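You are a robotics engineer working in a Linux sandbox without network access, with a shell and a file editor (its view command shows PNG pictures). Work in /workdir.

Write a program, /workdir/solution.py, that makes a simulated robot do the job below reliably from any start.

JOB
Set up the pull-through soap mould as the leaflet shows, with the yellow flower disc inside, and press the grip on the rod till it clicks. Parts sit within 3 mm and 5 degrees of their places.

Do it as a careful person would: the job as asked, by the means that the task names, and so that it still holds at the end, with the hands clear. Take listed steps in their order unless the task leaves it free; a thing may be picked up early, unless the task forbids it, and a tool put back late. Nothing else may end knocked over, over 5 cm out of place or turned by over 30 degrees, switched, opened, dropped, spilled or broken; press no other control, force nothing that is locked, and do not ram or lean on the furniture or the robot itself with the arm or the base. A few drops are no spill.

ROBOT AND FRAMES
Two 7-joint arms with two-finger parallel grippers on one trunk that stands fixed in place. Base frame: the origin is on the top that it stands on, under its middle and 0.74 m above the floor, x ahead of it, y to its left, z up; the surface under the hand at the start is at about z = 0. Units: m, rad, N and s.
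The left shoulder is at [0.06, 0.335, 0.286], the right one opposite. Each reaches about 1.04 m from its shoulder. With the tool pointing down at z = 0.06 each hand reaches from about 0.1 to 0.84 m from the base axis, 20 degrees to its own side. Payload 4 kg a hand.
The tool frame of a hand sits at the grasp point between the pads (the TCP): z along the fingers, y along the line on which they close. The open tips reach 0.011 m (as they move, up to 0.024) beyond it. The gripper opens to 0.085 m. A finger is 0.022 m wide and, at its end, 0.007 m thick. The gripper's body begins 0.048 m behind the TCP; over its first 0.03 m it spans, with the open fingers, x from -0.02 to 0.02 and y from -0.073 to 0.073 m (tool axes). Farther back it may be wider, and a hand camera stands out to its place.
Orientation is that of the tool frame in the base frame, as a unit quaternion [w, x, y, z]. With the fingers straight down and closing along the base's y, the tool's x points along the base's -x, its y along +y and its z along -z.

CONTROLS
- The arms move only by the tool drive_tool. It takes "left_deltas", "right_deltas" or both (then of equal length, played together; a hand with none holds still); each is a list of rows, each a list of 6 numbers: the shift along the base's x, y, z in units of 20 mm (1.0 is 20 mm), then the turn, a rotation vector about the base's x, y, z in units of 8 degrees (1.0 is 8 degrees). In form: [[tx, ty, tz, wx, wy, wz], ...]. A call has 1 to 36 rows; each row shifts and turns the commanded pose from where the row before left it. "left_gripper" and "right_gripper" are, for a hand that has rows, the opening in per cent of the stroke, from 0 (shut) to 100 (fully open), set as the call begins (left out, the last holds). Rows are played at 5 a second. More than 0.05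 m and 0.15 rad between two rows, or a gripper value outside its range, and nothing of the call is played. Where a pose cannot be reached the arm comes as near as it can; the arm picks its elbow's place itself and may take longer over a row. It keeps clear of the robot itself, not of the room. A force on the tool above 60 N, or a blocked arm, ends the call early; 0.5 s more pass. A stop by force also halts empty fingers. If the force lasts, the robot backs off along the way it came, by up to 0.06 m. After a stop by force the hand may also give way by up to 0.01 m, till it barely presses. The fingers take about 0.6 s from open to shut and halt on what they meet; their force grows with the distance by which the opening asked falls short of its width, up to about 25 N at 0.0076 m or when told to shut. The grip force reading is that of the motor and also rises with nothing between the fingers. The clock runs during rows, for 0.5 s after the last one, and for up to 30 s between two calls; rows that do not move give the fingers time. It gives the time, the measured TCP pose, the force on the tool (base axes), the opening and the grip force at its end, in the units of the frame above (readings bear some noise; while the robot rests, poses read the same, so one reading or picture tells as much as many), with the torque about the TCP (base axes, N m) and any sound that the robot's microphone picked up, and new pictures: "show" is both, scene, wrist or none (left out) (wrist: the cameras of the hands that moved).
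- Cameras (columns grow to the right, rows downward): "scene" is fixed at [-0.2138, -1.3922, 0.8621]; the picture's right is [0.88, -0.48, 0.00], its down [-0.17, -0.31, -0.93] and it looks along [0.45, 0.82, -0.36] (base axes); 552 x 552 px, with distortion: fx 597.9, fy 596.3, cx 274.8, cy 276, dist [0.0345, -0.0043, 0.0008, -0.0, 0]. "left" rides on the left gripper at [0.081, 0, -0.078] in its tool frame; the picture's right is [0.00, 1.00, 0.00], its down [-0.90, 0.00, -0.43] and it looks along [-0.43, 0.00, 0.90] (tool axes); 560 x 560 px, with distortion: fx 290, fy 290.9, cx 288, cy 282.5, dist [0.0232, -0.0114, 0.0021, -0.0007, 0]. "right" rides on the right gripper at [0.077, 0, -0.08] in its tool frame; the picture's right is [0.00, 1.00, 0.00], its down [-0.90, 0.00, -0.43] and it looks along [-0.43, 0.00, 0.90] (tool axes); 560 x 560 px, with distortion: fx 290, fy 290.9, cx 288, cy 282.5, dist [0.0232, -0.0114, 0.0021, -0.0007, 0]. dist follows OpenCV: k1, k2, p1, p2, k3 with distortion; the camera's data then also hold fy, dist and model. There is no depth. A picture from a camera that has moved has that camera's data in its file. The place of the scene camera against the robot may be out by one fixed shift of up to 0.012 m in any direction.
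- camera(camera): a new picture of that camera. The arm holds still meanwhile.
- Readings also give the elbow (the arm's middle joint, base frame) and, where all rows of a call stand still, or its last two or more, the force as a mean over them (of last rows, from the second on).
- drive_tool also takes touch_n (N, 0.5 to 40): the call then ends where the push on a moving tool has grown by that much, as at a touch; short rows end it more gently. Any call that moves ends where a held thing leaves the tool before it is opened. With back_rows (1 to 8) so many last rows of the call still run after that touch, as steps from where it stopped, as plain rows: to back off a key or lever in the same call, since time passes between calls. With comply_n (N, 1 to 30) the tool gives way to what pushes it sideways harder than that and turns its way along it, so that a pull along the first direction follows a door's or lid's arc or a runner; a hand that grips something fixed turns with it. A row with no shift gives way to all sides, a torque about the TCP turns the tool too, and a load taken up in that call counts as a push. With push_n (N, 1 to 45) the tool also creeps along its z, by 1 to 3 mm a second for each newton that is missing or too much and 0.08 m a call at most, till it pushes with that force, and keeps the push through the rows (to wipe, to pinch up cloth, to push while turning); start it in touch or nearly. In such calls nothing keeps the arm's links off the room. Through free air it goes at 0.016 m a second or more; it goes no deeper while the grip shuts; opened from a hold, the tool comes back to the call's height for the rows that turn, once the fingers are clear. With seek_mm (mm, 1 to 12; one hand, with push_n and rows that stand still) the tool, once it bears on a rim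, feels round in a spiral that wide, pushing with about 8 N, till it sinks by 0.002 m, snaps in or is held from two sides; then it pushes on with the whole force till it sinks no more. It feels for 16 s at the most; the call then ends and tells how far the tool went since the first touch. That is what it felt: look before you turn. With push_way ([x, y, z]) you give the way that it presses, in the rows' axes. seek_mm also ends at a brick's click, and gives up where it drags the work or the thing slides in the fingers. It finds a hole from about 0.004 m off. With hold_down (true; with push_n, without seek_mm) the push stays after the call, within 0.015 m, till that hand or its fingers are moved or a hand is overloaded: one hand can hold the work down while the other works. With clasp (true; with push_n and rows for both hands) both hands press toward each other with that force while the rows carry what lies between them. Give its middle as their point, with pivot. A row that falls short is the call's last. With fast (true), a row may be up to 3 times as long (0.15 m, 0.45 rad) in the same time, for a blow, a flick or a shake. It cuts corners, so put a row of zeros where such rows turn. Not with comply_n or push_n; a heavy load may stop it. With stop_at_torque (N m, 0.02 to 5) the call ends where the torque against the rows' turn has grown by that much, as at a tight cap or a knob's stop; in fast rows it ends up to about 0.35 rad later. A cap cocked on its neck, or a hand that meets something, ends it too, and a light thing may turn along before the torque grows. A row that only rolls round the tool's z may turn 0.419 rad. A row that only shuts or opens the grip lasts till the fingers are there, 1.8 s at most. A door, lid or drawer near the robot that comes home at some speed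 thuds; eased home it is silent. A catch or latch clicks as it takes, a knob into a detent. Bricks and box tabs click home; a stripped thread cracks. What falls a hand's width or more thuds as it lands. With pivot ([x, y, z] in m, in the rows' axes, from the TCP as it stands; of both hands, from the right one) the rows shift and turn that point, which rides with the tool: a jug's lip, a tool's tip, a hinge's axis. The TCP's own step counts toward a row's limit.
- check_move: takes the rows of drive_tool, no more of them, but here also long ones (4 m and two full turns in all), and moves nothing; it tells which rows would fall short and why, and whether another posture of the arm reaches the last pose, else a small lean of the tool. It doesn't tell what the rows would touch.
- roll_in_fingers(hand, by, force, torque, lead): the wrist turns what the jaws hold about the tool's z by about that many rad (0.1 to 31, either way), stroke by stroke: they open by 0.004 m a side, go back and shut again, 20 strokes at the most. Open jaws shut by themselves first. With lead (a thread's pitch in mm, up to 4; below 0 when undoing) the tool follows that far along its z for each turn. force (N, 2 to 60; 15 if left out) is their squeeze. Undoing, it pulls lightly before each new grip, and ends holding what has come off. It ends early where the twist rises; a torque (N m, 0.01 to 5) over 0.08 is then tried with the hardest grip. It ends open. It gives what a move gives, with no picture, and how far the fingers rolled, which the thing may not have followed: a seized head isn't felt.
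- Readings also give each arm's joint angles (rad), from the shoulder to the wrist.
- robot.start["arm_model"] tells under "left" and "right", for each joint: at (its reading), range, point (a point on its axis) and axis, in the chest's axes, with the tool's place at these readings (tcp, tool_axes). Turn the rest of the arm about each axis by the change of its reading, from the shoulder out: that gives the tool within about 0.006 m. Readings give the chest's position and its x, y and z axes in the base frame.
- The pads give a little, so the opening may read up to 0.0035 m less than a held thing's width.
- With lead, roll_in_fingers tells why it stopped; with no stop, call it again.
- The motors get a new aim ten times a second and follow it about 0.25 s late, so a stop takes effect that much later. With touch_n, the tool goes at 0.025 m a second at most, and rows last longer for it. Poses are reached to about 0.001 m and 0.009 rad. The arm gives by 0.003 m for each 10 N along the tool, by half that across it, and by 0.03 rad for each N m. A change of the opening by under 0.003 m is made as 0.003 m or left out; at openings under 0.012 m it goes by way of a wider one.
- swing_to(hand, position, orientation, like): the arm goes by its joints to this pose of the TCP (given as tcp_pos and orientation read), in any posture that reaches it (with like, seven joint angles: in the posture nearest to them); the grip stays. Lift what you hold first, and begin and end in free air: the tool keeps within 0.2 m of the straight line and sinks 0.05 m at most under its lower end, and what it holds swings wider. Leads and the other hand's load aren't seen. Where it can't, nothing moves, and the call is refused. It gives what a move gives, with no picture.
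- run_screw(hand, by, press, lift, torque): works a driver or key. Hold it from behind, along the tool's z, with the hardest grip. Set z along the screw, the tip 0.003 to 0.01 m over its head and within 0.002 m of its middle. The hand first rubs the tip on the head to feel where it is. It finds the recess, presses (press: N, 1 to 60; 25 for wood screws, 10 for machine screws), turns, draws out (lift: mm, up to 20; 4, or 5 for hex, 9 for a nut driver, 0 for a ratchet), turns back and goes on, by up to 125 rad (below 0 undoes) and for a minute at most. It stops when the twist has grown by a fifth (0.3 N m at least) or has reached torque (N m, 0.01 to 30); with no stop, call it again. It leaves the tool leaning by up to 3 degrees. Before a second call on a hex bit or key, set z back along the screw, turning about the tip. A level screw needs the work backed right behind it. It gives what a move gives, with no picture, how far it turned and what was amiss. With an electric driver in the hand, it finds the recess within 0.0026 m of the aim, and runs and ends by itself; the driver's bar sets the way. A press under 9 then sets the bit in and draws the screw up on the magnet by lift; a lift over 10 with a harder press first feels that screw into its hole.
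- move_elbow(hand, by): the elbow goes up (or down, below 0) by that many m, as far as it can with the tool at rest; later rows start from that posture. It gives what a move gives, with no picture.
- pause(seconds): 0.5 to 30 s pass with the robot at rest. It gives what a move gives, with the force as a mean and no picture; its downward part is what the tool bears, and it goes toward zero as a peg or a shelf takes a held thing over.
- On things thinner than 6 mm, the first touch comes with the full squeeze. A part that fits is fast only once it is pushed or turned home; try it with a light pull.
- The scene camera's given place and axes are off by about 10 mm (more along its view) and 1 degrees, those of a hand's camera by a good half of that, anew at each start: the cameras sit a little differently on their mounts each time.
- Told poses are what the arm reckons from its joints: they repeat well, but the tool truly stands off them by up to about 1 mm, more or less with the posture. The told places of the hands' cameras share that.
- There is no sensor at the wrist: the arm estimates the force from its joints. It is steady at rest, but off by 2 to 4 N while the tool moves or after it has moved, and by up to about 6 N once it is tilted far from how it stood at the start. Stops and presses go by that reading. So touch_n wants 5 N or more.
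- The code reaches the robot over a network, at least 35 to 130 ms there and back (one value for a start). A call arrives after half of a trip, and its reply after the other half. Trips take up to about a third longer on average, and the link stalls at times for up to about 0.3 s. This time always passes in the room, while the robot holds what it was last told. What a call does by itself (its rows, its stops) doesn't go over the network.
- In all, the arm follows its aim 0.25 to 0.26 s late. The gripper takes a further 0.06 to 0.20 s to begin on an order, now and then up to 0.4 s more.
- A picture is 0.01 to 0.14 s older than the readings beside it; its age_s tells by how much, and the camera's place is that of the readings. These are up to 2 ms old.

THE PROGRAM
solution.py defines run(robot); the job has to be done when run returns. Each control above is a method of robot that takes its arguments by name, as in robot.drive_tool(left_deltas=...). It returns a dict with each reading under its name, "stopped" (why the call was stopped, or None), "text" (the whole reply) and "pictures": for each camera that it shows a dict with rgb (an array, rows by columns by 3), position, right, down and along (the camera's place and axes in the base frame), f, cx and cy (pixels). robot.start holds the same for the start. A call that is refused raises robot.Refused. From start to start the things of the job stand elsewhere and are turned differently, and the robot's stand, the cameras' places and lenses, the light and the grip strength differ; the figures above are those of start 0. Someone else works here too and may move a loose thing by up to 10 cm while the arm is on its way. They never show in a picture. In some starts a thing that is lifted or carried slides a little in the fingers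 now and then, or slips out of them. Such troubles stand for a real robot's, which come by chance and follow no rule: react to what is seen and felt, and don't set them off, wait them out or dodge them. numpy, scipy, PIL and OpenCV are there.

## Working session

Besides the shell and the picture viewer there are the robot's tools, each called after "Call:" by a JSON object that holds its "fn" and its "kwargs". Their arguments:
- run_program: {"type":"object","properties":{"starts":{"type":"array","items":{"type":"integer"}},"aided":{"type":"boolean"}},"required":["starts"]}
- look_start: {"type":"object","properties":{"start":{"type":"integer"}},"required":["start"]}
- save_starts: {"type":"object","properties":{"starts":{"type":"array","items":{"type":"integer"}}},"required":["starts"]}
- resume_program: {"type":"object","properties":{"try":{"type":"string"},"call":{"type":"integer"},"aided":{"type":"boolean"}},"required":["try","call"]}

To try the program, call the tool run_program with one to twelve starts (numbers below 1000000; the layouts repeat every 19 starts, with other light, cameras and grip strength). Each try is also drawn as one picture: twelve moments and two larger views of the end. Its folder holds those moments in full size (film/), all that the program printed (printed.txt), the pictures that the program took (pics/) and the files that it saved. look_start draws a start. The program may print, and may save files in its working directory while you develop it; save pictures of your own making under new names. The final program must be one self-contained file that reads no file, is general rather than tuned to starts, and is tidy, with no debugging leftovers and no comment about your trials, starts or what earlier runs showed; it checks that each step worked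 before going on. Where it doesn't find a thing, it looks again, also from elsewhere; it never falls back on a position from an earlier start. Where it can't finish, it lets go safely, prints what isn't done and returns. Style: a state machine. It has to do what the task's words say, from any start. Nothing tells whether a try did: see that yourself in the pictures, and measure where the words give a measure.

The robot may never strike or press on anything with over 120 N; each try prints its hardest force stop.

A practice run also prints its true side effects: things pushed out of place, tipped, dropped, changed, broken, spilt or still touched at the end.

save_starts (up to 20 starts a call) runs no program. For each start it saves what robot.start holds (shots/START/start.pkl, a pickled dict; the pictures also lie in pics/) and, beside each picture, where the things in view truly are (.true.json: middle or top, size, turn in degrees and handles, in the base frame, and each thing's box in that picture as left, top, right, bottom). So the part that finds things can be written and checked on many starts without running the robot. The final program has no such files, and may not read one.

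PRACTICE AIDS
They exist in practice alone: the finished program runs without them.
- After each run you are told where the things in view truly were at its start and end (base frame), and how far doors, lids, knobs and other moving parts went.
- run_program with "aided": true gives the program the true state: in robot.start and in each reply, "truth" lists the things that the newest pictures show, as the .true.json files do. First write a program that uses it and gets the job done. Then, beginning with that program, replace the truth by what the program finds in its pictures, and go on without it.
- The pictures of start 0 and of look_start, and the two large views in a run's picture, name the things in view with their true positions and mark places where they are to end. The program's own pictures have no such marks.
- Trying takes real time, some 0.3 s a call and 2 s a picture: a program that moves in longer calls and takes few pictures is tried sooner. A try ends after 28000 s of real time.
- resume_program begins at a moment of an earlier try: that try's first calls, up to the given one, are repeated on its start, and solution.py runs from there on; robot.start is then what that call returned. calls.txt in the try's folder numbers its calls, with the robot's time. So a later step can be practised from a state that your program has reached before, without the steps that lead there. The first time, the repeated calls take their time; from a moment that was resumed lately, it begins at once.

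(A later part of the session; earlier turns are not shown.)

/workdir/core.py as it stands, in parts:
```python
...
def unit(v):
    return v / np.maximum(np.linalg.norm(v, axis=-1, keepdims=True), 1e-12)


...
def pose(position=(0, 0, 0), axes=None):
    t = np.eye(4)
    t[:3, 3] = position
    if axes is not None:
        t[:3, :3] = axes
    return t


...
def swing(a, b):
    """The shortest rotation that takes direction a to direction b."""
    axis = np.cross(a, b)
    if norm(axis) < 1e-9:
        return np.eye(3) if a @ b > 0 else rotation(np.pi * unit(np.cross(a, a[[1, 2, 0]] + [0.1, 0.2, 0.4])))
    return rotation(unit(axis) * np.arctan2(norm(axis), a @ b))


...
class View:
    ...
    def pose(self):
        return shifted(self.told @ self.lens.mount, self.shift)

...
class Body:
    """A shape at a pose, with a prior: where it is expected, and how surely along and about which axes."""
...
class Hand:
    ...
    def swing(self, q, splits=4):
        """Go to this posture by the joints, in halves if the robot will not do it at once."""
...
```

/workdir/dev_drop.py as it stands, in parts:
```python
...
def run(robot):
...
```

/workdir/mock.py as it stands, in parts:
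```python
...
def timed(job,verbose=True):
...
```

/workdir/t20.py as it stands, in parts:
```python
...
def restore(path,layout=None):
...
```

```bash
cd /workdir && export OMP_NUM_THREADS=1 OPENBLAS_NUM_THREADS=1 && cat > t32.py <<'E'
from t20 import *
import io
def one(a):
    f,mid,ax=a
    out=io.StringIO()
    with contextlib.redirect_stdout(out):
        job,st=restore(f); job.lost=[]; job.doubt=0; job.checked=True
        ax=unit(np.array(ax)); job.things['rod']=Body('rod',pose(np.array(mid)-ax*0.093,swing(UP,ax)))
        log=timed(job); ch=job.choose
        job.choose=lambda: None if len(job.stack)>=2 and job.checked else ch()
        job.run(job.choose)
    return str(a)+' '+str(job.stack)+' '+' '.join(l.split()[0] for l in log)+'\n   '+' ; '.join(l for l in out.getvalue().split('\n') if l and not l.startswith(('RESULT','   step','   eas','   touch')))
if __name__=='__main__':
    from multiprocessing import Pool
    jobs=[('runs/028_start63/s0467.pkl',(0.19,0.151,0.038),(0.61,-0.725,0.32)),('runs/028_start63/s0467.pkl',(0.433,-0.092,0.04),(0,-1,0.006)),
      ('runs/028_start68/s0125.pkl',(0.38,0.48,0.005),(-0.012,-1,-0.03)),('runs/028_start68/s0125.pkl',(0.326,-0.117,0.014),(0.47,-0.882,-0.03)),('runs/028_start68/s0125.pkl',(0.204,0.041,0.037),(0.92,0.2,0.32))]
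    for o in Pool(2).imap(one,jobs): print(o,flush=True)
E
timeout 550 python3 t32.py; cat t26.py | head -40
```

```text
('runs/028_start63/s0467.pkl', (0.19, 0.151, 0.038), (0.61, -0.725, 0.32)) ['cap', 'rod'] fetch/rod/r carry/rod/r aim/rod/r seat/rod/r inspect/rod/r
   
('runs/028_start63/s0467.pkl', (0.433, -0.092, 0.04), (0, -1, 0.006)) ['cap', 'rod'] fetch/rod/r carry/rod/r aim/rod/r seat/rod/r inspect/rod/r
   
('runs/028_start68/s0125.pkl', (0.38, 0.48, 0.005), (-0.012, -1, -0.03)) ['cap', 'rod'] fetch/rod/l carry/rod/l aim/rod/l seat/rod/l inspect/rod/l
   
('runs/028_start68/s0125.pkl', (0.326, -0.117, 0.014), (0.47, -0.882, -0.03)) ['cap', 'rod'] fetch/rod/l set_aside/rod/l recover/rod/l fetch/rod/l carry/rod/l aim/rod/l seat/rod/l inspect/rod/l
      settled rod 101 -> 90 [0.239 0.46  0.021]
('runs/028_start68/s0125.pkl', (0.204, 0.041, 0.037), (0.92, 0.2, 0.32)) ['cap', 'rod'] fetch/rod/r carry/rod/r aim/rod/r seat/rod/r inspect/rod/r
   
# mock: parts dropped in odd attitudes near where they were picked
from mock import *
import io
def case(a):
    layout,name,tilt,seed=a; rng=np.random.default_rng(seed); out=io.StringIO()
    with contextlib.redirect_stdout(out):
        job=Dry(layout); job.find_sheets(); job.calibrate([]); job.levelled=True
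        f=job.foot; f.pose=lined_up(f,[*f.place[:2],BOARD_TOP],UP)
        for h in job.hands[::-1]: job.park(h)
        for n in PARTS:
            if n==name: break
            job.stack.append(n); job.things[n].pose=lined_up(job.things[n],f.at(PARTS[n].seat),UP)
        job.height=len(job.stack); job.hand=job.hands[0]
        fixed=standing_things(job.leaflet.pose)+fixtures(job.board.pose)[1:]+[pedestal(h.kinematics) for h in job.hands]+[s for n,b in job.things.items() if n!=name for s in solids(b)]
        for k in range(200):
            b=job.lay(name,job.things[name].middle[:2]+rng.normal(0,0.03,2),rng.uniform(0,360),tilt)
            if min(o.distance(apply(b.pose,b.shape.surface(0.004,12))).min() for o in fixed)>0.001: break
        job.things[name]=b; where=b.middle; yaw=bearing(b.axis); gap=min(o.distance(apply(b.pose,b.shape.skin)).min() for o in fixed)
        n0=len(job.stack); ch=job.choose; log=timed(job)
        job.choose=lambda: None if len(job.stack)>n0 else ch()
        t=time.process_time(); job.run(job.choose)
    lines=[l for l in out.getvalue().split('\n') if l and not l.startswith(('RESULT','   '))]
    return '%s L%d %s tilt %d at %s yaw %.0f gap %.0f: aside %d cpu %.0f %s'%('ok  ' if len(job.stack)>n0 else 'FAIL',layout,name,tilt,where[:2],yaw,gap*1000,sum(l.startswith('set_aside') for l in log),time.process_time()-t,' ; '.join(dict.fromkeys(lines))[:150])
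if __name__=='__main__':
    from multiprocessing import Pool
    rng=np.random.default_rng(int(sys.argv[1])); cases=[]
    for spec in sys.argv[3:]:
        n,t=spec.split(':'); cases+=[(int(rng.integers(19)),n,int(t),int(rng.integers(1e6))) for _ in range(int(sys.argv[2]))]
    for o in Pool(2).imap(case,cases): print(o,flush=True)
```

```bash
cd /workdir && ls && cat drops.txt && cat solution.py && wc -l src/*.py
```

```text
__pycache__
build.py
colours.pkl
colours2.pkl
core.py
core_old.py
dbg.py
dev2.py
dev_drop.py
dev_probe.py
dev_resume.py
dev_stub.py
devlib.py
drops.txt
dv.py
ed.py
kin.py
mock.py
mont.py
pics
refs.pkl
resume.txt
runs
shots
show_truth.py
solution.py
spy.py
src
src_019
src_024
src_028
start0
t1.py
t10.py
t11.py
t12.py
t13.py
t14.py
t15.py
t16.py
t17.py
t18.py
t19.py
t2.py
t20.py
t21.py
t22.py
t23.py
t24.py
t25.py
t26.py
t27.py
t28.py
t29.py
t3.py
t30.py
t31.py
t32.py
t4.py
t5.py
t6.py
t7.py
t8.py
t9.py
tri.py
v
63:rod,grip 66:pipe,spout 68:cap,rod,grip 71:rod,pipe,collar 73:disc,spout,grip
import sys; sys.path.insert(0,'/workdir')
from dbg import *
import os
@quiet
def run(robot):
    robot=Spy(robot); hook(robot,dump=True); job=Job(robot)
    start=os.getcwd().split('start')[-1]
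    plan=dict(l.split(':') for l in open('/workdir/drops.txt').read().split())
    todo=plan.get(start,'').split(',')
    carry=Job.carry
    def dropping(self):
        if self.name in todo:
            todo.remove(self.name); h=self.hand; b=h.load; h.load=None
            h.rows([[0.3,0.3,0.1,0,0,0]]*3,**{h.side+'_gripper':100.}); raise Missing(b.name,'was dropped for practice')
        return carry(self)
    dropping.__name__='carry'; Job.carry=dropping
    job.run()
   225 src/a_base.py
   118 src/b_shapes.py
   297 src/c_fit.py
   155 src/d_find.py
   233 src/e_plan.py
   176 src/f_hand.py
   240 src/g_cell.py
   565 src/h_job.py
  2009 total
```

```bash
cd /workdir && cat src/h_job.py
```

```text
# ----------------------------------------------------------------------------
# The parts
# ----------------------------------------------------------------------------

class Part:
    """How a part is held and where it goes; lengths are given in mm and angles in degrees.

    Its seat is a height in the foot's frame, and it is lined up with each of
    the guides on its way there. The fingers can close on each of the holds
    (width, lower end, upper end). For seating they take the first, with their
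    lowest corner at the height low, and each of the leans, best first, tilts
    the hand off the part's axis, with the camera below (+) or above (-). It is
    let go so far over its seat as drop says. A tight part is then pressed home:
    press gives the fingers' opening, and the height at which their tips bear
    on it.
    """

    def __init__(self, seat, guides, holds, low, leans, drop=0, press=None):
        self.seat, self.guides, self.leans = seat * MM, guides, leans
        self.holds, self.low, self.drop = np.array(holds) * MM, low * MM, drop * MM
        self.press = press and (press[0] * MM, press[1] * MM)

    def grasp(self, lean):
        """The tool's pose in the part's frame."""
        axes = leaning(0, lean)
        return pinch(self.holds[0][0], self.low - BITE * axes[2, 2] + 0.011 * abs(axes[2, 0]), lean)


PARTS = {
    "cap": Part(26, ("foot",), [(57, 0, 28)], 16, (0, -15, 15, -30, 30), press=(12, 7)),
    "rod": Part(30, ("cap",), [(6, 70, 140), (6, 20, 60), (6, 50, 90), (6, 120, 160)], 100, (-58, -65, -72, 58, -80, -90)),
    "disc": Part(34, ("rod",), [(15, 3, 17), (43, 0, 3)], 4.5, (38, 43), drop=22),
    "pipe": Part(34, ("rod", "cap"), [(50, 0, 120), (50, 0, 50), (50, 70, 120)], 80, (-60, 45, 55, -70, -80), press=(41, 120)),
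    "collar": Part(142.3, ("rod", "pipe"), [(57, 0, 17)], 2.5, (28, 35, 42), press=(26, 17)),
    "spout": Part(145.3, ("rod", "collar"), [(56, 38, 47), (20, 0, 14)], 31, (0, -15, 15, -30, 30, -45, 45), press=(18, 22)),
    "grip": Part(205, ("rod",), [(22, 12, 21)], 8, (0, -15, 15, -30, 30), press=(0, 25)),
}
TIGHT = ("cap", "pipe")
TURNS = np.array([pose(axes=about("z", azimuth)) for azimuth in range(0, 360, 15)])
RING = np.array([heading(azimuth) for azimuth in range(0, 360, 60)])
BITE = 0.013        # how far behind their tips the pads close on a part
SPARES = (0.024, 0.01)  # how much wider than a part the fingers open on their way to it, at best and at least
GAP = 0.012         # how far a part stands over a guide while both are looked at
SEEN = 0.27         # the share of a thing's edges that has to be found
LEANS_AT_BENCH = (-55, 42)
FLUSH = 0.0015      # how proud of its seat a part may stand without being pressed
PATIENCE = 9        # how many troubles one part may give

Plan = collections.namedtuple("Plan", "hand width opening runs options")


def pinch(width, height, lean, bite=BITE):
    """The tool pose, in a part's frame, with which the pads close on its axis at this height."""
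    axes = leaning(0, lean)
    return pose(height * UP - axes[:, 2] * (fingertip(width) - bite), axes)


def lifted(poses, heights):
    """Runs through the poses raised by each of the heights."""
    runs = np.repeat(poses[:, None], len(heights), axis=1)
    runs[..., 2, 3] += heights
    return runs


def backed(tools, by):
    return tools @ pose(-UP * by)


def slides(hand):
    """Poses to which the load may have slid and turned between the pads, the unchanged one first."""
    reach = np.linalg.norm(apply(hand.grasp, hand.load.shape.skin), axis=1).max()
    return [hand.pose @ pose((0.008 * x, 0, 0.008 * z), rotation([0, turn * min(0.01 / reach, 0.2), 0])) @ hand.grasp
            for x, z, turn in itertools.product((0, -1, 1), (0, -1, 1), (0, -1, 1))]


def leanings(place):
    """Poses of the rod with its head there, upright at first, and then leaning as far as the pipe lets it."""
    return [pose(place, about("z", azimuth) @ about("y", 2 * step))
            for step in range(5) for azimuth in np.linspace(0, 360, max(5 * step, 1), endpoint=False)]


# ----------------------------------------------------------------------------
# Taking and placing
# ----------------------------------------------------------------------------

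class Bench(Cell):
    """Plans and moves for taking things and putting them somewhere; the stack names the parts in the mould."""

    def __init__(self, robot):
        super().__init__(robot)
        self.stack, self.hand, self.name = [], None, None

    @property
    def part(self):
        return PARTS[self.name]

    @property
    def foot(self):
        return self.things["foot"]

    def refit(self, bodies, views, reaches=(5, 3, 2, 2)):
        fit(bodies, views, reaches, self.things.values(), play=1.5 * MM)

    def confirm(self, body):
        if body.support < SEEN:
            raise Missing(body.name, "is not where it was")

    def over_mould(self, body):
        return "foot" in self.things and norm((body.middle - self.foot.place)[:2]) < 0.025

    def track_rod(self, views):
        """Fit the rod that stands in the cap."""
        rod = self.things["rod"].expect((1.5, 1.5, 1), (1.5, 1.5, 1))
        trials = leanings(self.foot.at(PARTS["rod"].seat))
        fit_among(rod, trials if "pipe" in self.stack + [self.name] else trials[:6], views, self.things.values())

    def track_load(self, views):
        """Fit the part in the hand, which may have slid."""
        hand, body = self.hand, self.hand.load
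        body.expect((5, 2, 5), (1, 10, 2), hand.pose[:3, :3])
        fit_among(body, slides(hand) + [body.reversed] * (body.name == "rod"), views, self.things.values())

    def view_mould(self, hand):
        """Look at the mould from two sides, and fit the foot, the rod and the top part; gives the views."""
        def restack():
            for name in self.stack:
                self.things[name].pose = lined_up(self.things[name], foot.at(PARTS[name].seat), foot.axis)

        foot, body = self.foot, self.things[self.stack[-1]]
        rod = [self.things["rod"]] if "rod" in self.stack[:-1] and body.name != "grip" else []
        shown = [foot, body] + rod
        restack()
        points = np.vstack([apply(thing.pose, thing.shape.skin[::7]) for thing in shown])
        self.make_room(hand)
        views = self.look_around(hand, shown, points, (35, 45) if body.name == "disc" else (50, 65))
        self.refit([foot.expect((3, 3, 1), (0.3, 0.3, 3))], views, (7, 5, 3, 2))
        self.confirm(foot)
        restack()
        if rod:
            self.track_rod(views)
        trials = [shifted(body.pose, foot.axis * proud) for proud in np.arange(0, 0.025, 0.004)]
        if body.name == "pipe":
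            trials += leanings(body.at(0.008))[6:]
        fit_among(body.expect((2, 2, 4), (1, 1, 3)), trials, views, self.things.values())
        self.refit(shown, views, (2, 2))
        return views

    def placings(self, hand, grasp):
        """The runs of tool poses that take the part, held like this, down to its seat; and the arm's options."""
        part, guide = self.part, self.things[self.part.guides[0]]
        seated = self.foot.pose @ pose(UP * (part.seat + part.drop)) @ TURNS @ grasp
        rise = guide.at(guide.shape.height + 0.025)[2] - self.foot.at(part.seat + part.drop)[2]
        runs = np.concatenate([lifted(seated, np.linspace(rise, 0, 4)), backed(seated, 0.07)[:, None]], axis=1)
        obstacles = self.obstacles(hand, [self.things[self.name]], other_arm=False, margin=MM / 2)
        space = Space(hand.kinematics, obstacles, hand_points(min(part.holds[0][0] + 0.014, STROKE), 0.012))
        crossing = np.maximum(hand.outward * seated[:, 1, 2] + 0.5 * np.hypot(*seated[:, :2, 2].T), 0)
        return runs, space.options(runs, 4 * crossing + 0.4 * (1 - hand.outward * seated[:, 1, 0]))

    def reaching(self, hand, body, tools, width, opening, costs):
        """The plan for coming down, with the fingers so far open, to one of these grasps on the body."""
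        points = np.vstack([hand_points(opening, 0.012), hand_points(width, 0.012)])
        neighbours = [solid for thing in self.things.values() if thing is not body for solid in solids(thing)]
        costs = costs + 200 * np.maximum(0.02 - clearance(neighbours, tools, points), 0) + 10 * tools[:, 2, 1] ** 2
        rise = 0.07
        if "rod" in self.stack and self.over_mould(body):
            rise = max(rise, self.things["rod"].at(0.21)[2] - body.lowest)
        runs = lifted(tools, (rise, 0.03, 0))
        space = Space(hand.kinematics, self.obstacles(hand, [body], other_arm=False, margin=MM / 2), points)
        return Plan(hand, width, opening, runs, space.options(runs, costs))

    def gripping(self, hand, body, tools, hold, spare, costs):
        """The plan for those of these grasps that, raised off the bench, still have the hold well between the pads."""
        width, low, high = hold
        opening = min(width + spare, STROKE)
        shut, wide = hand_points(width, 0.012), hand_points(opening, 0.012)
        ground = [room(self.leaflet.pose)[0], fixtures(self.board.pose)[0]]
        tools, first = tools.copy(), tools[:, 2, 3]
        for _ in range(2):
            tools[:, 2, 3] += np.maximum(0.0012 - clearance(ground, tools, np.vstack([shut, wide])), 0)
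        line = (body.at(np.arange(low + MM / 2, high, MM)[:, None]) - tools[:, None, :3, 3]) @ tools[:, :3, :3]
        held = ((np.abs(line[..., 0]) < 0.009) & (np.abs(line[..., 1]) < 0.003)
                & (line[..., 2] < fingertip(width) - 0.0025))
        good = (held.sum(axis=1) >= min(4, held.shape[1])) & (clearance(solids(body), tools, shut) > -0.002)
        for run in lifted(tools, (0, 0.015, 0.03)).transpose(1, 0, 2, 3):
            good &= clearance(solids(body), run, wide) > MM
        return self.reaching(hand, body, tools[good], width, opening, (costs + 120 * (tools[:, 2, 3] - first))[good])

    def plans_to_seat(self, hand, spare):
        """Plans for grasps with which the part can go on to its seat."""
        part, body = self.part, self.things[self.name]
        ends = [body.pose] + [body.reversed] * (self.name == "pipe")
        for rank, lean in enumerate(part.leans):
            tools = np.vstack([end @ TURNS @ part.grasp(lean) for end in ends])
            plan = self.gripping(hand, body, tools, part.holds[0], spare, 0.5 * rank)
            onward = plan.options and self.placings(hand, part.grasp(lean))[1][:100]
            if onward:
                costs, _, postures = columns(onward)
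                yield plan._replace(options=[
                    option._replace(cost=option.cost + (costs + effort(postures - option.posture)).min())
                    for option in plan.options])

    def plans_to_turn(self, hand, spare):
        """Plans for any grasps, the better the more upright they let the part be put down."""
        body = self.things[self.name]
        leans = np.arange(-180, 180, 15)
        tilts = np.repeat(np.abs(leans - np.clip(leans, *LEANS_AT_BENCH)), len(TURNS))
        for hold, (bite, cost) in itertools.product(self.part.holds, ((BITE, 0), (BITE / 3, 2))):
            tools = np.vstack([body.pose @ TURNS @ pinch(hold[0], hold[1:].mean(), lean, bite) for lean in leans])
            downward = tools[:, 2, 2] < -0.5
            plan = self.gripping(hand, body, tools[downward], hold, spare, cost + tilts[downward] / 10)
            if plan.options:
                yield plan

    def take(self, body, plans):
        """Close a hand on the body by the best of the plans, looking at it all the way down."""
        plans = [plan for plan in plans if plan.options]
        if not plans:
            raise Missing(body.name, "cannot be taken by either hand")
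        costs = [min(option.cost for option in plan.options) + self.doubt * RANDOM.random() for plan in plans]
        hand, width, opening, runs, options = plans[np.argmin(costs)]
        self.hand = hand
        self.make_room(hand, options)
        hand.set_fingers(opening)
        start, _, tool = runs[self.travel(hand, options).index]
        rise, hand.way_out = start[2, 3] - tool[2, 3], [hand.pose]
        for height in (0.03, 0.004, 0):
            middle, axis, view = body.middle, body.axis, self.look(hand)
            self.refit([body.expect((5, 5, 0.3), (0.3, 0.3, 3))], [view], (9, 5, 3, 2, 2))
            self.confirm(body)
            tool = pose(body.middle, swing(axis, body.axis)) @ shifted(tool, -middle)
            if hand.drive(shifted(tool, UP * height), touch_n=12):
                if height:
                    raise Missing(body.name, "could not be reached")
                hand.drive(shifted(hand.pose, UP * MM))
        hand.set_fingers(0)
        if abs(hand.opening - width) > 0.004:
            hand.set_fingers(opening)
            raise Missing(body.name, "did not come between the fingers")
        hand.load, hand.grasp = body, inverse(hand.pose) @ body.pose
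        hand.way_out = [shifted(hand.pose, UP * rise)]

    def let_go(self, way_out):
        hand = self.hand
        hand.load, hand.way_out = None, [way_out]
        hand.set_fingers(hand.opening + 0.015)
        hand.withdraw()
        hand.set_fingers(STROKE)

    def free_spots(self, hand):
        """Places on the board or the bench that lie well away from the board's edge and from all things."""
        spots = np.mgrid[0.22:0.4:0.02, -0.3:0.52:0.02, 0:1].reshape(3, -1).T
        inside = (self.board.shape.plate[1, :2] - np.abs(apply(inverse(self.board.pose), spots)[:, :2])).min(axis=1)
        spots[inside > 0, 2] = BOARD_TOP
        things = fixtures(self.board.pose)[1:] + standing_things(self.leaflet.pose) + [
            solid for body in self.things.values() if body is not hand.load for solid in solids(body)]
        around = np.min([solid.distance(spots + UP * up) for solid in things for up in (0.01, 0.1)], axis=0)
        merit = np.minimum(np.minimum(around, 2 * np.abs(inside)), 0.11) - 0.05 * np.abs(spots[:, 1] - 0.1 - 0.1 * hand.outward)
        chosen = []
        for spot in spots[np.argsort(-merit + 0.01 * self.doubt * RANDOM.random(len(spots)))]:
            if len(chosen) < 4 and all(norm(spot - other) > 0.06 for other in chosen):
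                chosen.append(spot)
        return chosen

    def put_down(self):
        """Set the load on a free spot: a long thing lying, any other as near upright as the hand can turn it."""
        hand, body = self.hand, self.hand.load
        rest = 90 if body.shape.height > 0.1 else 0
        points = hand_points(min(hand.opening + 0.015, STROKE), 0.012)
        tools, costs = [], []
        for (rank, spot), azimuth, lean in itertools.product(
                enumerate(self.free_spots(hand)), range(0, 360, 30), np.linspace(*LEANS_AT_BENCH, 13)):
            tool = pose(axes=leaning(azimuth, lean))
            skin = apply(tool @ hand.grasp, body.shape.skin)
            fall = max(skin[:, 2].min() - apply(tool, points)[:, 2].min() + 0.003, MM)
            tools.append(shifted(tool, spot + UP * fall - [*skin[:, :2].mean(axis=0), skin[:, 2].min()]))
            costs.append(abs(angle((tool @ hand.grasp)[:3, 2], UP) - rest) / 6 + 200 * fall + 0.7 * rank)
        runs = lifted(np.array(tools), (0.07, 0.03, 0))
        self.make_room(hand)
        space = Space(hand.kinematics, self.obstacles(hand, margin=0.01), points)
        start, _, end = runs[self.travel(hand, space.options(runs, np.array(costs))).index]
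        hand.way_out = [start]
        hand.drive(end, touch_n=8)
        self.let_go(start)
        self.forget(body.name)


# ----------------------------------------------------------------------------
# The job
# ----------------------------------------------------------------------------

class Job(Bench):
    """A state machine: each state is a method that gives the next one.

    Checked tells whether the top part of the stack was seen in its place, and doubt counts the troubles since
    the stack last grew to a new height.
    """

    def __init__(self, robot):
        super().__init__(robot)
        self.checked, self.presses, self.misses, self.height = True, 0, 0, 0
        self.levelled, self.swept = False, []

    def run(self, state=None):
        state = state or self.orient
        while state:
            try:
                state = state()
            except Trouble as trouble:
                print(f"{state.__name__} ({self.name}): {trouble}")
                if isinstance(trouble, Missing):
                    self.miss(trouble.name)
                self.doubt += 1
                state = self.recover if self.doubt <= PATIENCE and self.board and self.leaflet else self.give_up

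    @property
    def due(self):
        return next((name for name in PARTS if name not in self.stack), None)

    @property
    def unlatched(self):
        """Whether the grip is on the rod without having clicked."""
        return "grip" in self.stack and not any(hand.clicks for hand in self.hands)

    def stack_up(self):
        self.stack.append(self.due)
        self.checked, self.presses, self.misses = False, 0, 0

    def miss(self, name):
        """Have a thing looked for: first in the mould, if that is where it was."""
        if name == "foot" or name in self.stack:
            self.checked = False
        if name == self.due and self.over_mould(self.things[name]):
            self.stack_up()
        elif name not in self.stack:
            self.forget(name)

    def loose(self):
        """The names of the things that lie about."""
        held = [hand.load.name for hand in self.hands if hand.load]
        return [name for name in THINGS if name not in self.stack + held]

    def orient(self):
        """Find the board, the leaflet and the things."""
        if not self.find_sheets():
            raise Trouble("the kit is nowhere to be seen")
        self.calibrate(self.survey())
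        return self.choose

    def choose(self):
        """Decide on the next step."""
        for name in ("foot", self.due):
            if name and name not in self.things:
                self.forget(name)
        if self.lost:
            return self.search
        if self.stack and not self.checked:
            return self.inspect
        self.name = self.due
        if self.due is None:
            return self.finish
        load = self.hand and self.hand.load
        if not self.stack and self.foot.tilt > (3 if self.levelled else 1):
            return self.set_aside if load else self.level_foot
        if load:
            return self.carry if load.name == self.due else self.set_aside
        return self.fetch

    def search(self):
        """Look for the first of the lost things."""
        name = self.lost[0]
        views = self.look_for(name)
        self.lost.remove(name)
        if name not in self.things:
            raise Trouble(f"the {name} is nowhere to be seen")
        self.review(views, [other for other in self.loose() if other != name])
        return self.choose

    def level_foot(self):
        """Lift the foot by the wall of its socket, and set it as far onto the board as there is room."""
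        foot, board = self.foot, self.board
        shifts = np.mgrid[-0.045:0.046:0.003, -0.045:0.046:0.003, 0:1].reshape(3, -1).T
        shifts = shifts[np.linalg.norm(shifts, axis=1) < 0.046]
        inside = (board.shape.plate[1, :2] - np.abs(apply(inverse(board.pose), foot.place + shifts)[:, :2])).min(axis=1)
        flat = lined_up(foot, [*foot.place[:2], BOARD_TOP], UP)
        things = fixtures(board.pose)[1:] + [s for body in self.things.values() if body is not foot for s in solids(body)]
        room_left = clearance(things, np.array([shifted(flat, shift) for shift in shifts]), foot.shape.skin)
        cost = np.linalg.norm(shifts, axis=1) + 3 * np.maximum(0.04 - inside, 0) + 2 * np.maximum(0.02 - room_left, 0)
        flat = shifted(flat, shifts[np.argmin(cost + (room_left < 0.004))])
        tools = foot.pose @ TURNS @ pose((0, 0.0352, 0.028 + fingertip(0.014)), leaning(0, 0))
        tools = np.vstack([tools, tools @ pose(axes=about("z", 180))])
        self.take(foot, [self.reaching(hand, foot, tools, 0.014, 0.036, 100 * tools[:, 2, 3]) for hand in self.hands])
        hand = self.hand
        for where in (lined_up(foot, [*foot.place[:2], BOARD_TOP + 0.012], UP), shifted(flat, UP * 0.012)):
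            hand.drive(hand.bringing(where), pace=0.005)
        hand.drive(hand.bringing(flat), pace=0.003)
        self.let_go(backed(hand.pose, 0.07))
        views = self.look_around(hand, [foot], apply(foot.pose, foot.shape.skin[::7]), (30, 45))
        self.refit([foot.expect((8, 8, 2), (2, 2, 8))], views, (12, 8, 5, 3, 2, 2))
        self.confirm(foot)
        self.levelled = True
        if foot.tilt > 3:
            raise Trouble("the foot does not stand level")
        return self.choose

    def fetch(self):
        """Take the next part and lift it, in order to seat it if it lies so that it can be."""
        body = self.things[self.name]
        for spare, planner in itertools.product(SPARES, (self.plans_to_seat, self.plans_to_turn)):
            plans = [plan for hand in self.hands for plan in planner(hand, spare)]
            if plans:
                break
        self.take(body, plans)
        hand = self.hand
        if self.name == "pipe" and inverse(hand.grasp)[2, 3] < body.shape.height / 2:
            hand.grasp = inverse(hand.pose) @ body.reversed
        hand.withdraw()
        return self.carry if planner == self.plans_to_seat else self.set_aside

    def set_aside(self):
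        """Put the load down, to be taken anew."""
        self.put_down()
        self.doubt += 1
        return self.recover if self.doubt <= PATIENCE else self.give_up

    def carry(self):
        """Bring the part over the mould."""
        hand = self.hand
        runs, options = self.placings(hand, inverse(hand.grasp))
        if not options:
            return self.set_aside
        self.make_room(hand, options)
        run = runs[self.travel(hand, options).index]
        postures = [hand.posture[None]]
        for tool in run:
            postures.append(hand.kinematics.follow(postures[-1], tool[None])[0])
        hand.way_out, self.swept = [hand.pose], hand.bulk(np.vstack(postures[2:]))
        return self.aim

    def aim(self):
        """Line the part up with one guide after the other, as the other hand sees them."""
        hand, body, axis = self.hand, self.hand.load, self.foot.axis
        for guide in (self.things[name] for name in self.part.guides):
            top = guide.shape.height
            if guide.name != self.part.guides[0]:
                hand.lower(guide, [top + GAP], axis)
            points = np.vstack([apply(thing.pose, RING * min(thing.shape.radius, 0.02) + UP * height)
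                                for thing, height in ((body, 0), (body, 0.015), (guide, top), (guide, top - 0.015))])
            views = self.look_around(self.other(hand), [body, guide], points, (55, 70), self.swept)
            self.track_load(views + [self.look(hand)])
            if guide.name == "rod":
                self.track_rod(views)
            else:
                self.refit([guide.expect((3, 3, 1), (0.3, 0.3, 3))], views, (7, 5, 3))
            self.refit([body, guide], views, (2, 2))
            self.confirm(guide)
            if body.support < SEEN:
                raise Trouble(f"the {body.name} cannot be made out in the hand")
            hand.grasp = inverse(hand.pose) @ body.pose
            if body.tilt > 90:
                raise Trouble(f"the {body.name} is upside down in the hand")
            hand.lower(guide, top + np.array([0.01, 0.007, 0.004, 0.001]), guide.axis if self.name == "disc" else axis)
        return self.seat

    def seat(self):
        """Take the part down to its seat with a light push, a tight one then with a firm push, and let go."""
        hand, part, foot = self.hand, self.part, self.foot
        body, guide = hand.load, self.things[part.guides[-1]]
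        top, end = guide.shape.height, part.seat + part.drop - foot.axis @ (guide.place - foot.place)
        for each in self.hands:
            each.clicks = 0
        hand.lower(guide, np.arange(top - 0.004, end + 0.02, -0.04) if part.drop else [], guide.axis)
        goal = shifted(hand.pose, guide.at(end - (0.004 if part.press else 0.001)) - body.place)
        touched = hand.drive(goal, pace=0.004, touch_n=12 if part.press else 8)
        proud = foot.axis @ (body.place - guide.at(end))
        print("   touch", touched, "proud", round(1000 * proud, 1), hand.reading("force"))
        if touched and proud > (top - end - 0.0025 if part.press else 0.002):
            raise Trouble(f"the {body.name} caught on the {guide.name}")
        if self.name in TIGHT:
            hand.push(hand.pose[2, 3] - proud, FIRM)
            proud = foot.axis @ (body.place - guide.at(end))
        self.stack_up()
        body.pose = lined_up(body, guide.at(end) + foot.axis * (max(proud, 0) - part.drop), foot.axis)
        self.let_go(backed(hand.pose, 0.07))
        return self.press if self.unlatched else self.inspect

    def press(self):
        """Press the top part home with the fingertips, harder each time."""
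        hand, body, foot = self.hand, self.things[self.name], self.foot
        opening, height = self.part.press
        proud = max(foot.axis @ (body.place - foot.place) - self.part.seat, 0)
        home = pose(body.at(height) - foot.axis * proud, foot.pose[:3, :3]) @ pose(UP * fingertip(opening), leaning(0, 0))
        runs = lifted(home @ TURNS, (0.09, 0.045, proud + 0.003))
        self.make_room(hand)
        hand.set_fingers(opening)
        obstacles = self.obstacles(hand, [foot] + [self.things[name] for name in self.stack])
        space = Space(hand.kinematics, obstacles, hand.points(pitch=0.012))
        run = runs[self.travel(hand, space.options(runs)).index]
        hand.way_out = [hand.pose]
        for above in (0.006, 0):
            if hand.drive(shifted(run[-1], UP * above), touch_n=10):
                hand.drive(shifted(hand.pose, UP * 0.004))
                break
        hand.push(home[2, 3], HARDEST if self.unlatched else FIRM + 10 * self.presses)
        self.presses += 1
        hand.withdraw()
        hand.set_fingers(STROKE)
        return self.inspect

    def inspect(self):
        """Check where the top part sits; if it is twice seen to be wrong, it has to be put in anew."""
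        self.name = self.stack[-1]
        body, holding = self.things[self.name], self.hand.load is not None
        views = self.view_mould(self.other(self.hand) if holding else self.hand)
        offset = apply(inverse(self.foot.pose), body.place) - UP * self.part.seat
        tilt, seen = angle(body.axis, self.foot.axis), body.support > SEEN
        print("RESULT", self.name, np.round(offset * 1000, 1), round(tilt, 1))
        if seen and (offset[2] > FLUSH or tilt > 2 or self.unlatched) and self.part.press and self.presses < 3 and not holding:
            return self.press
        if not seen or norm(offset) > 0.003 or tilt > 5:
            self.misses += 1
            if self.misses > 1:
                self.stack.pop()
                self.misses, self.checked = 0, seen
                if not seen:
                    self.forget(self.name)
            raise Trouble(f"the {self.name} " + ("does not sit in its place" if seen else "is not to be seen in the mould"))
        if len(self.stack) > self.height:
            self.height, self.doubt = len(self.stack), 0
        self.checked, self.misses = True, 0
        self.review(views, self.loose())
        return self.choose

    def recover(self):
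        """Get both hands out of the way, and go on from what is known."""
        hand = self.hand or self.hands[0]
        self.rise(self.other(hand))
        self.rise(hand)
        self.make_room(hand)
        for hand in self.hands:
            if not hand.load:
                hand.set_fingers(STROKE)
        return self.choose

    def finish(self):
        self.make_room(self.hand)
        self.park(self.hand)
        print("Not done: the grip has not clicked." if self.unlatched else "The mould is set up.")

    def give_up(self):
        """Put down what is held, clear the hands away, and tell what is not done."""
        if self.hand and self.hand.load:
            with contextlib.suppress(Trouble):
                self.hand.withdraw()
                self.put_down()
        for hand in self.hands if self.board and self.leaflet else ():
            with contextlib.suppress(Trouble):
                self.park(hand)
        done = self.stack if self.checked else self.stack[:-1]
        print("Not done: the " + ", ".join(name for name in PARTS if name not in done) + ".")


def run(robot):
    Job(robot).run()
```

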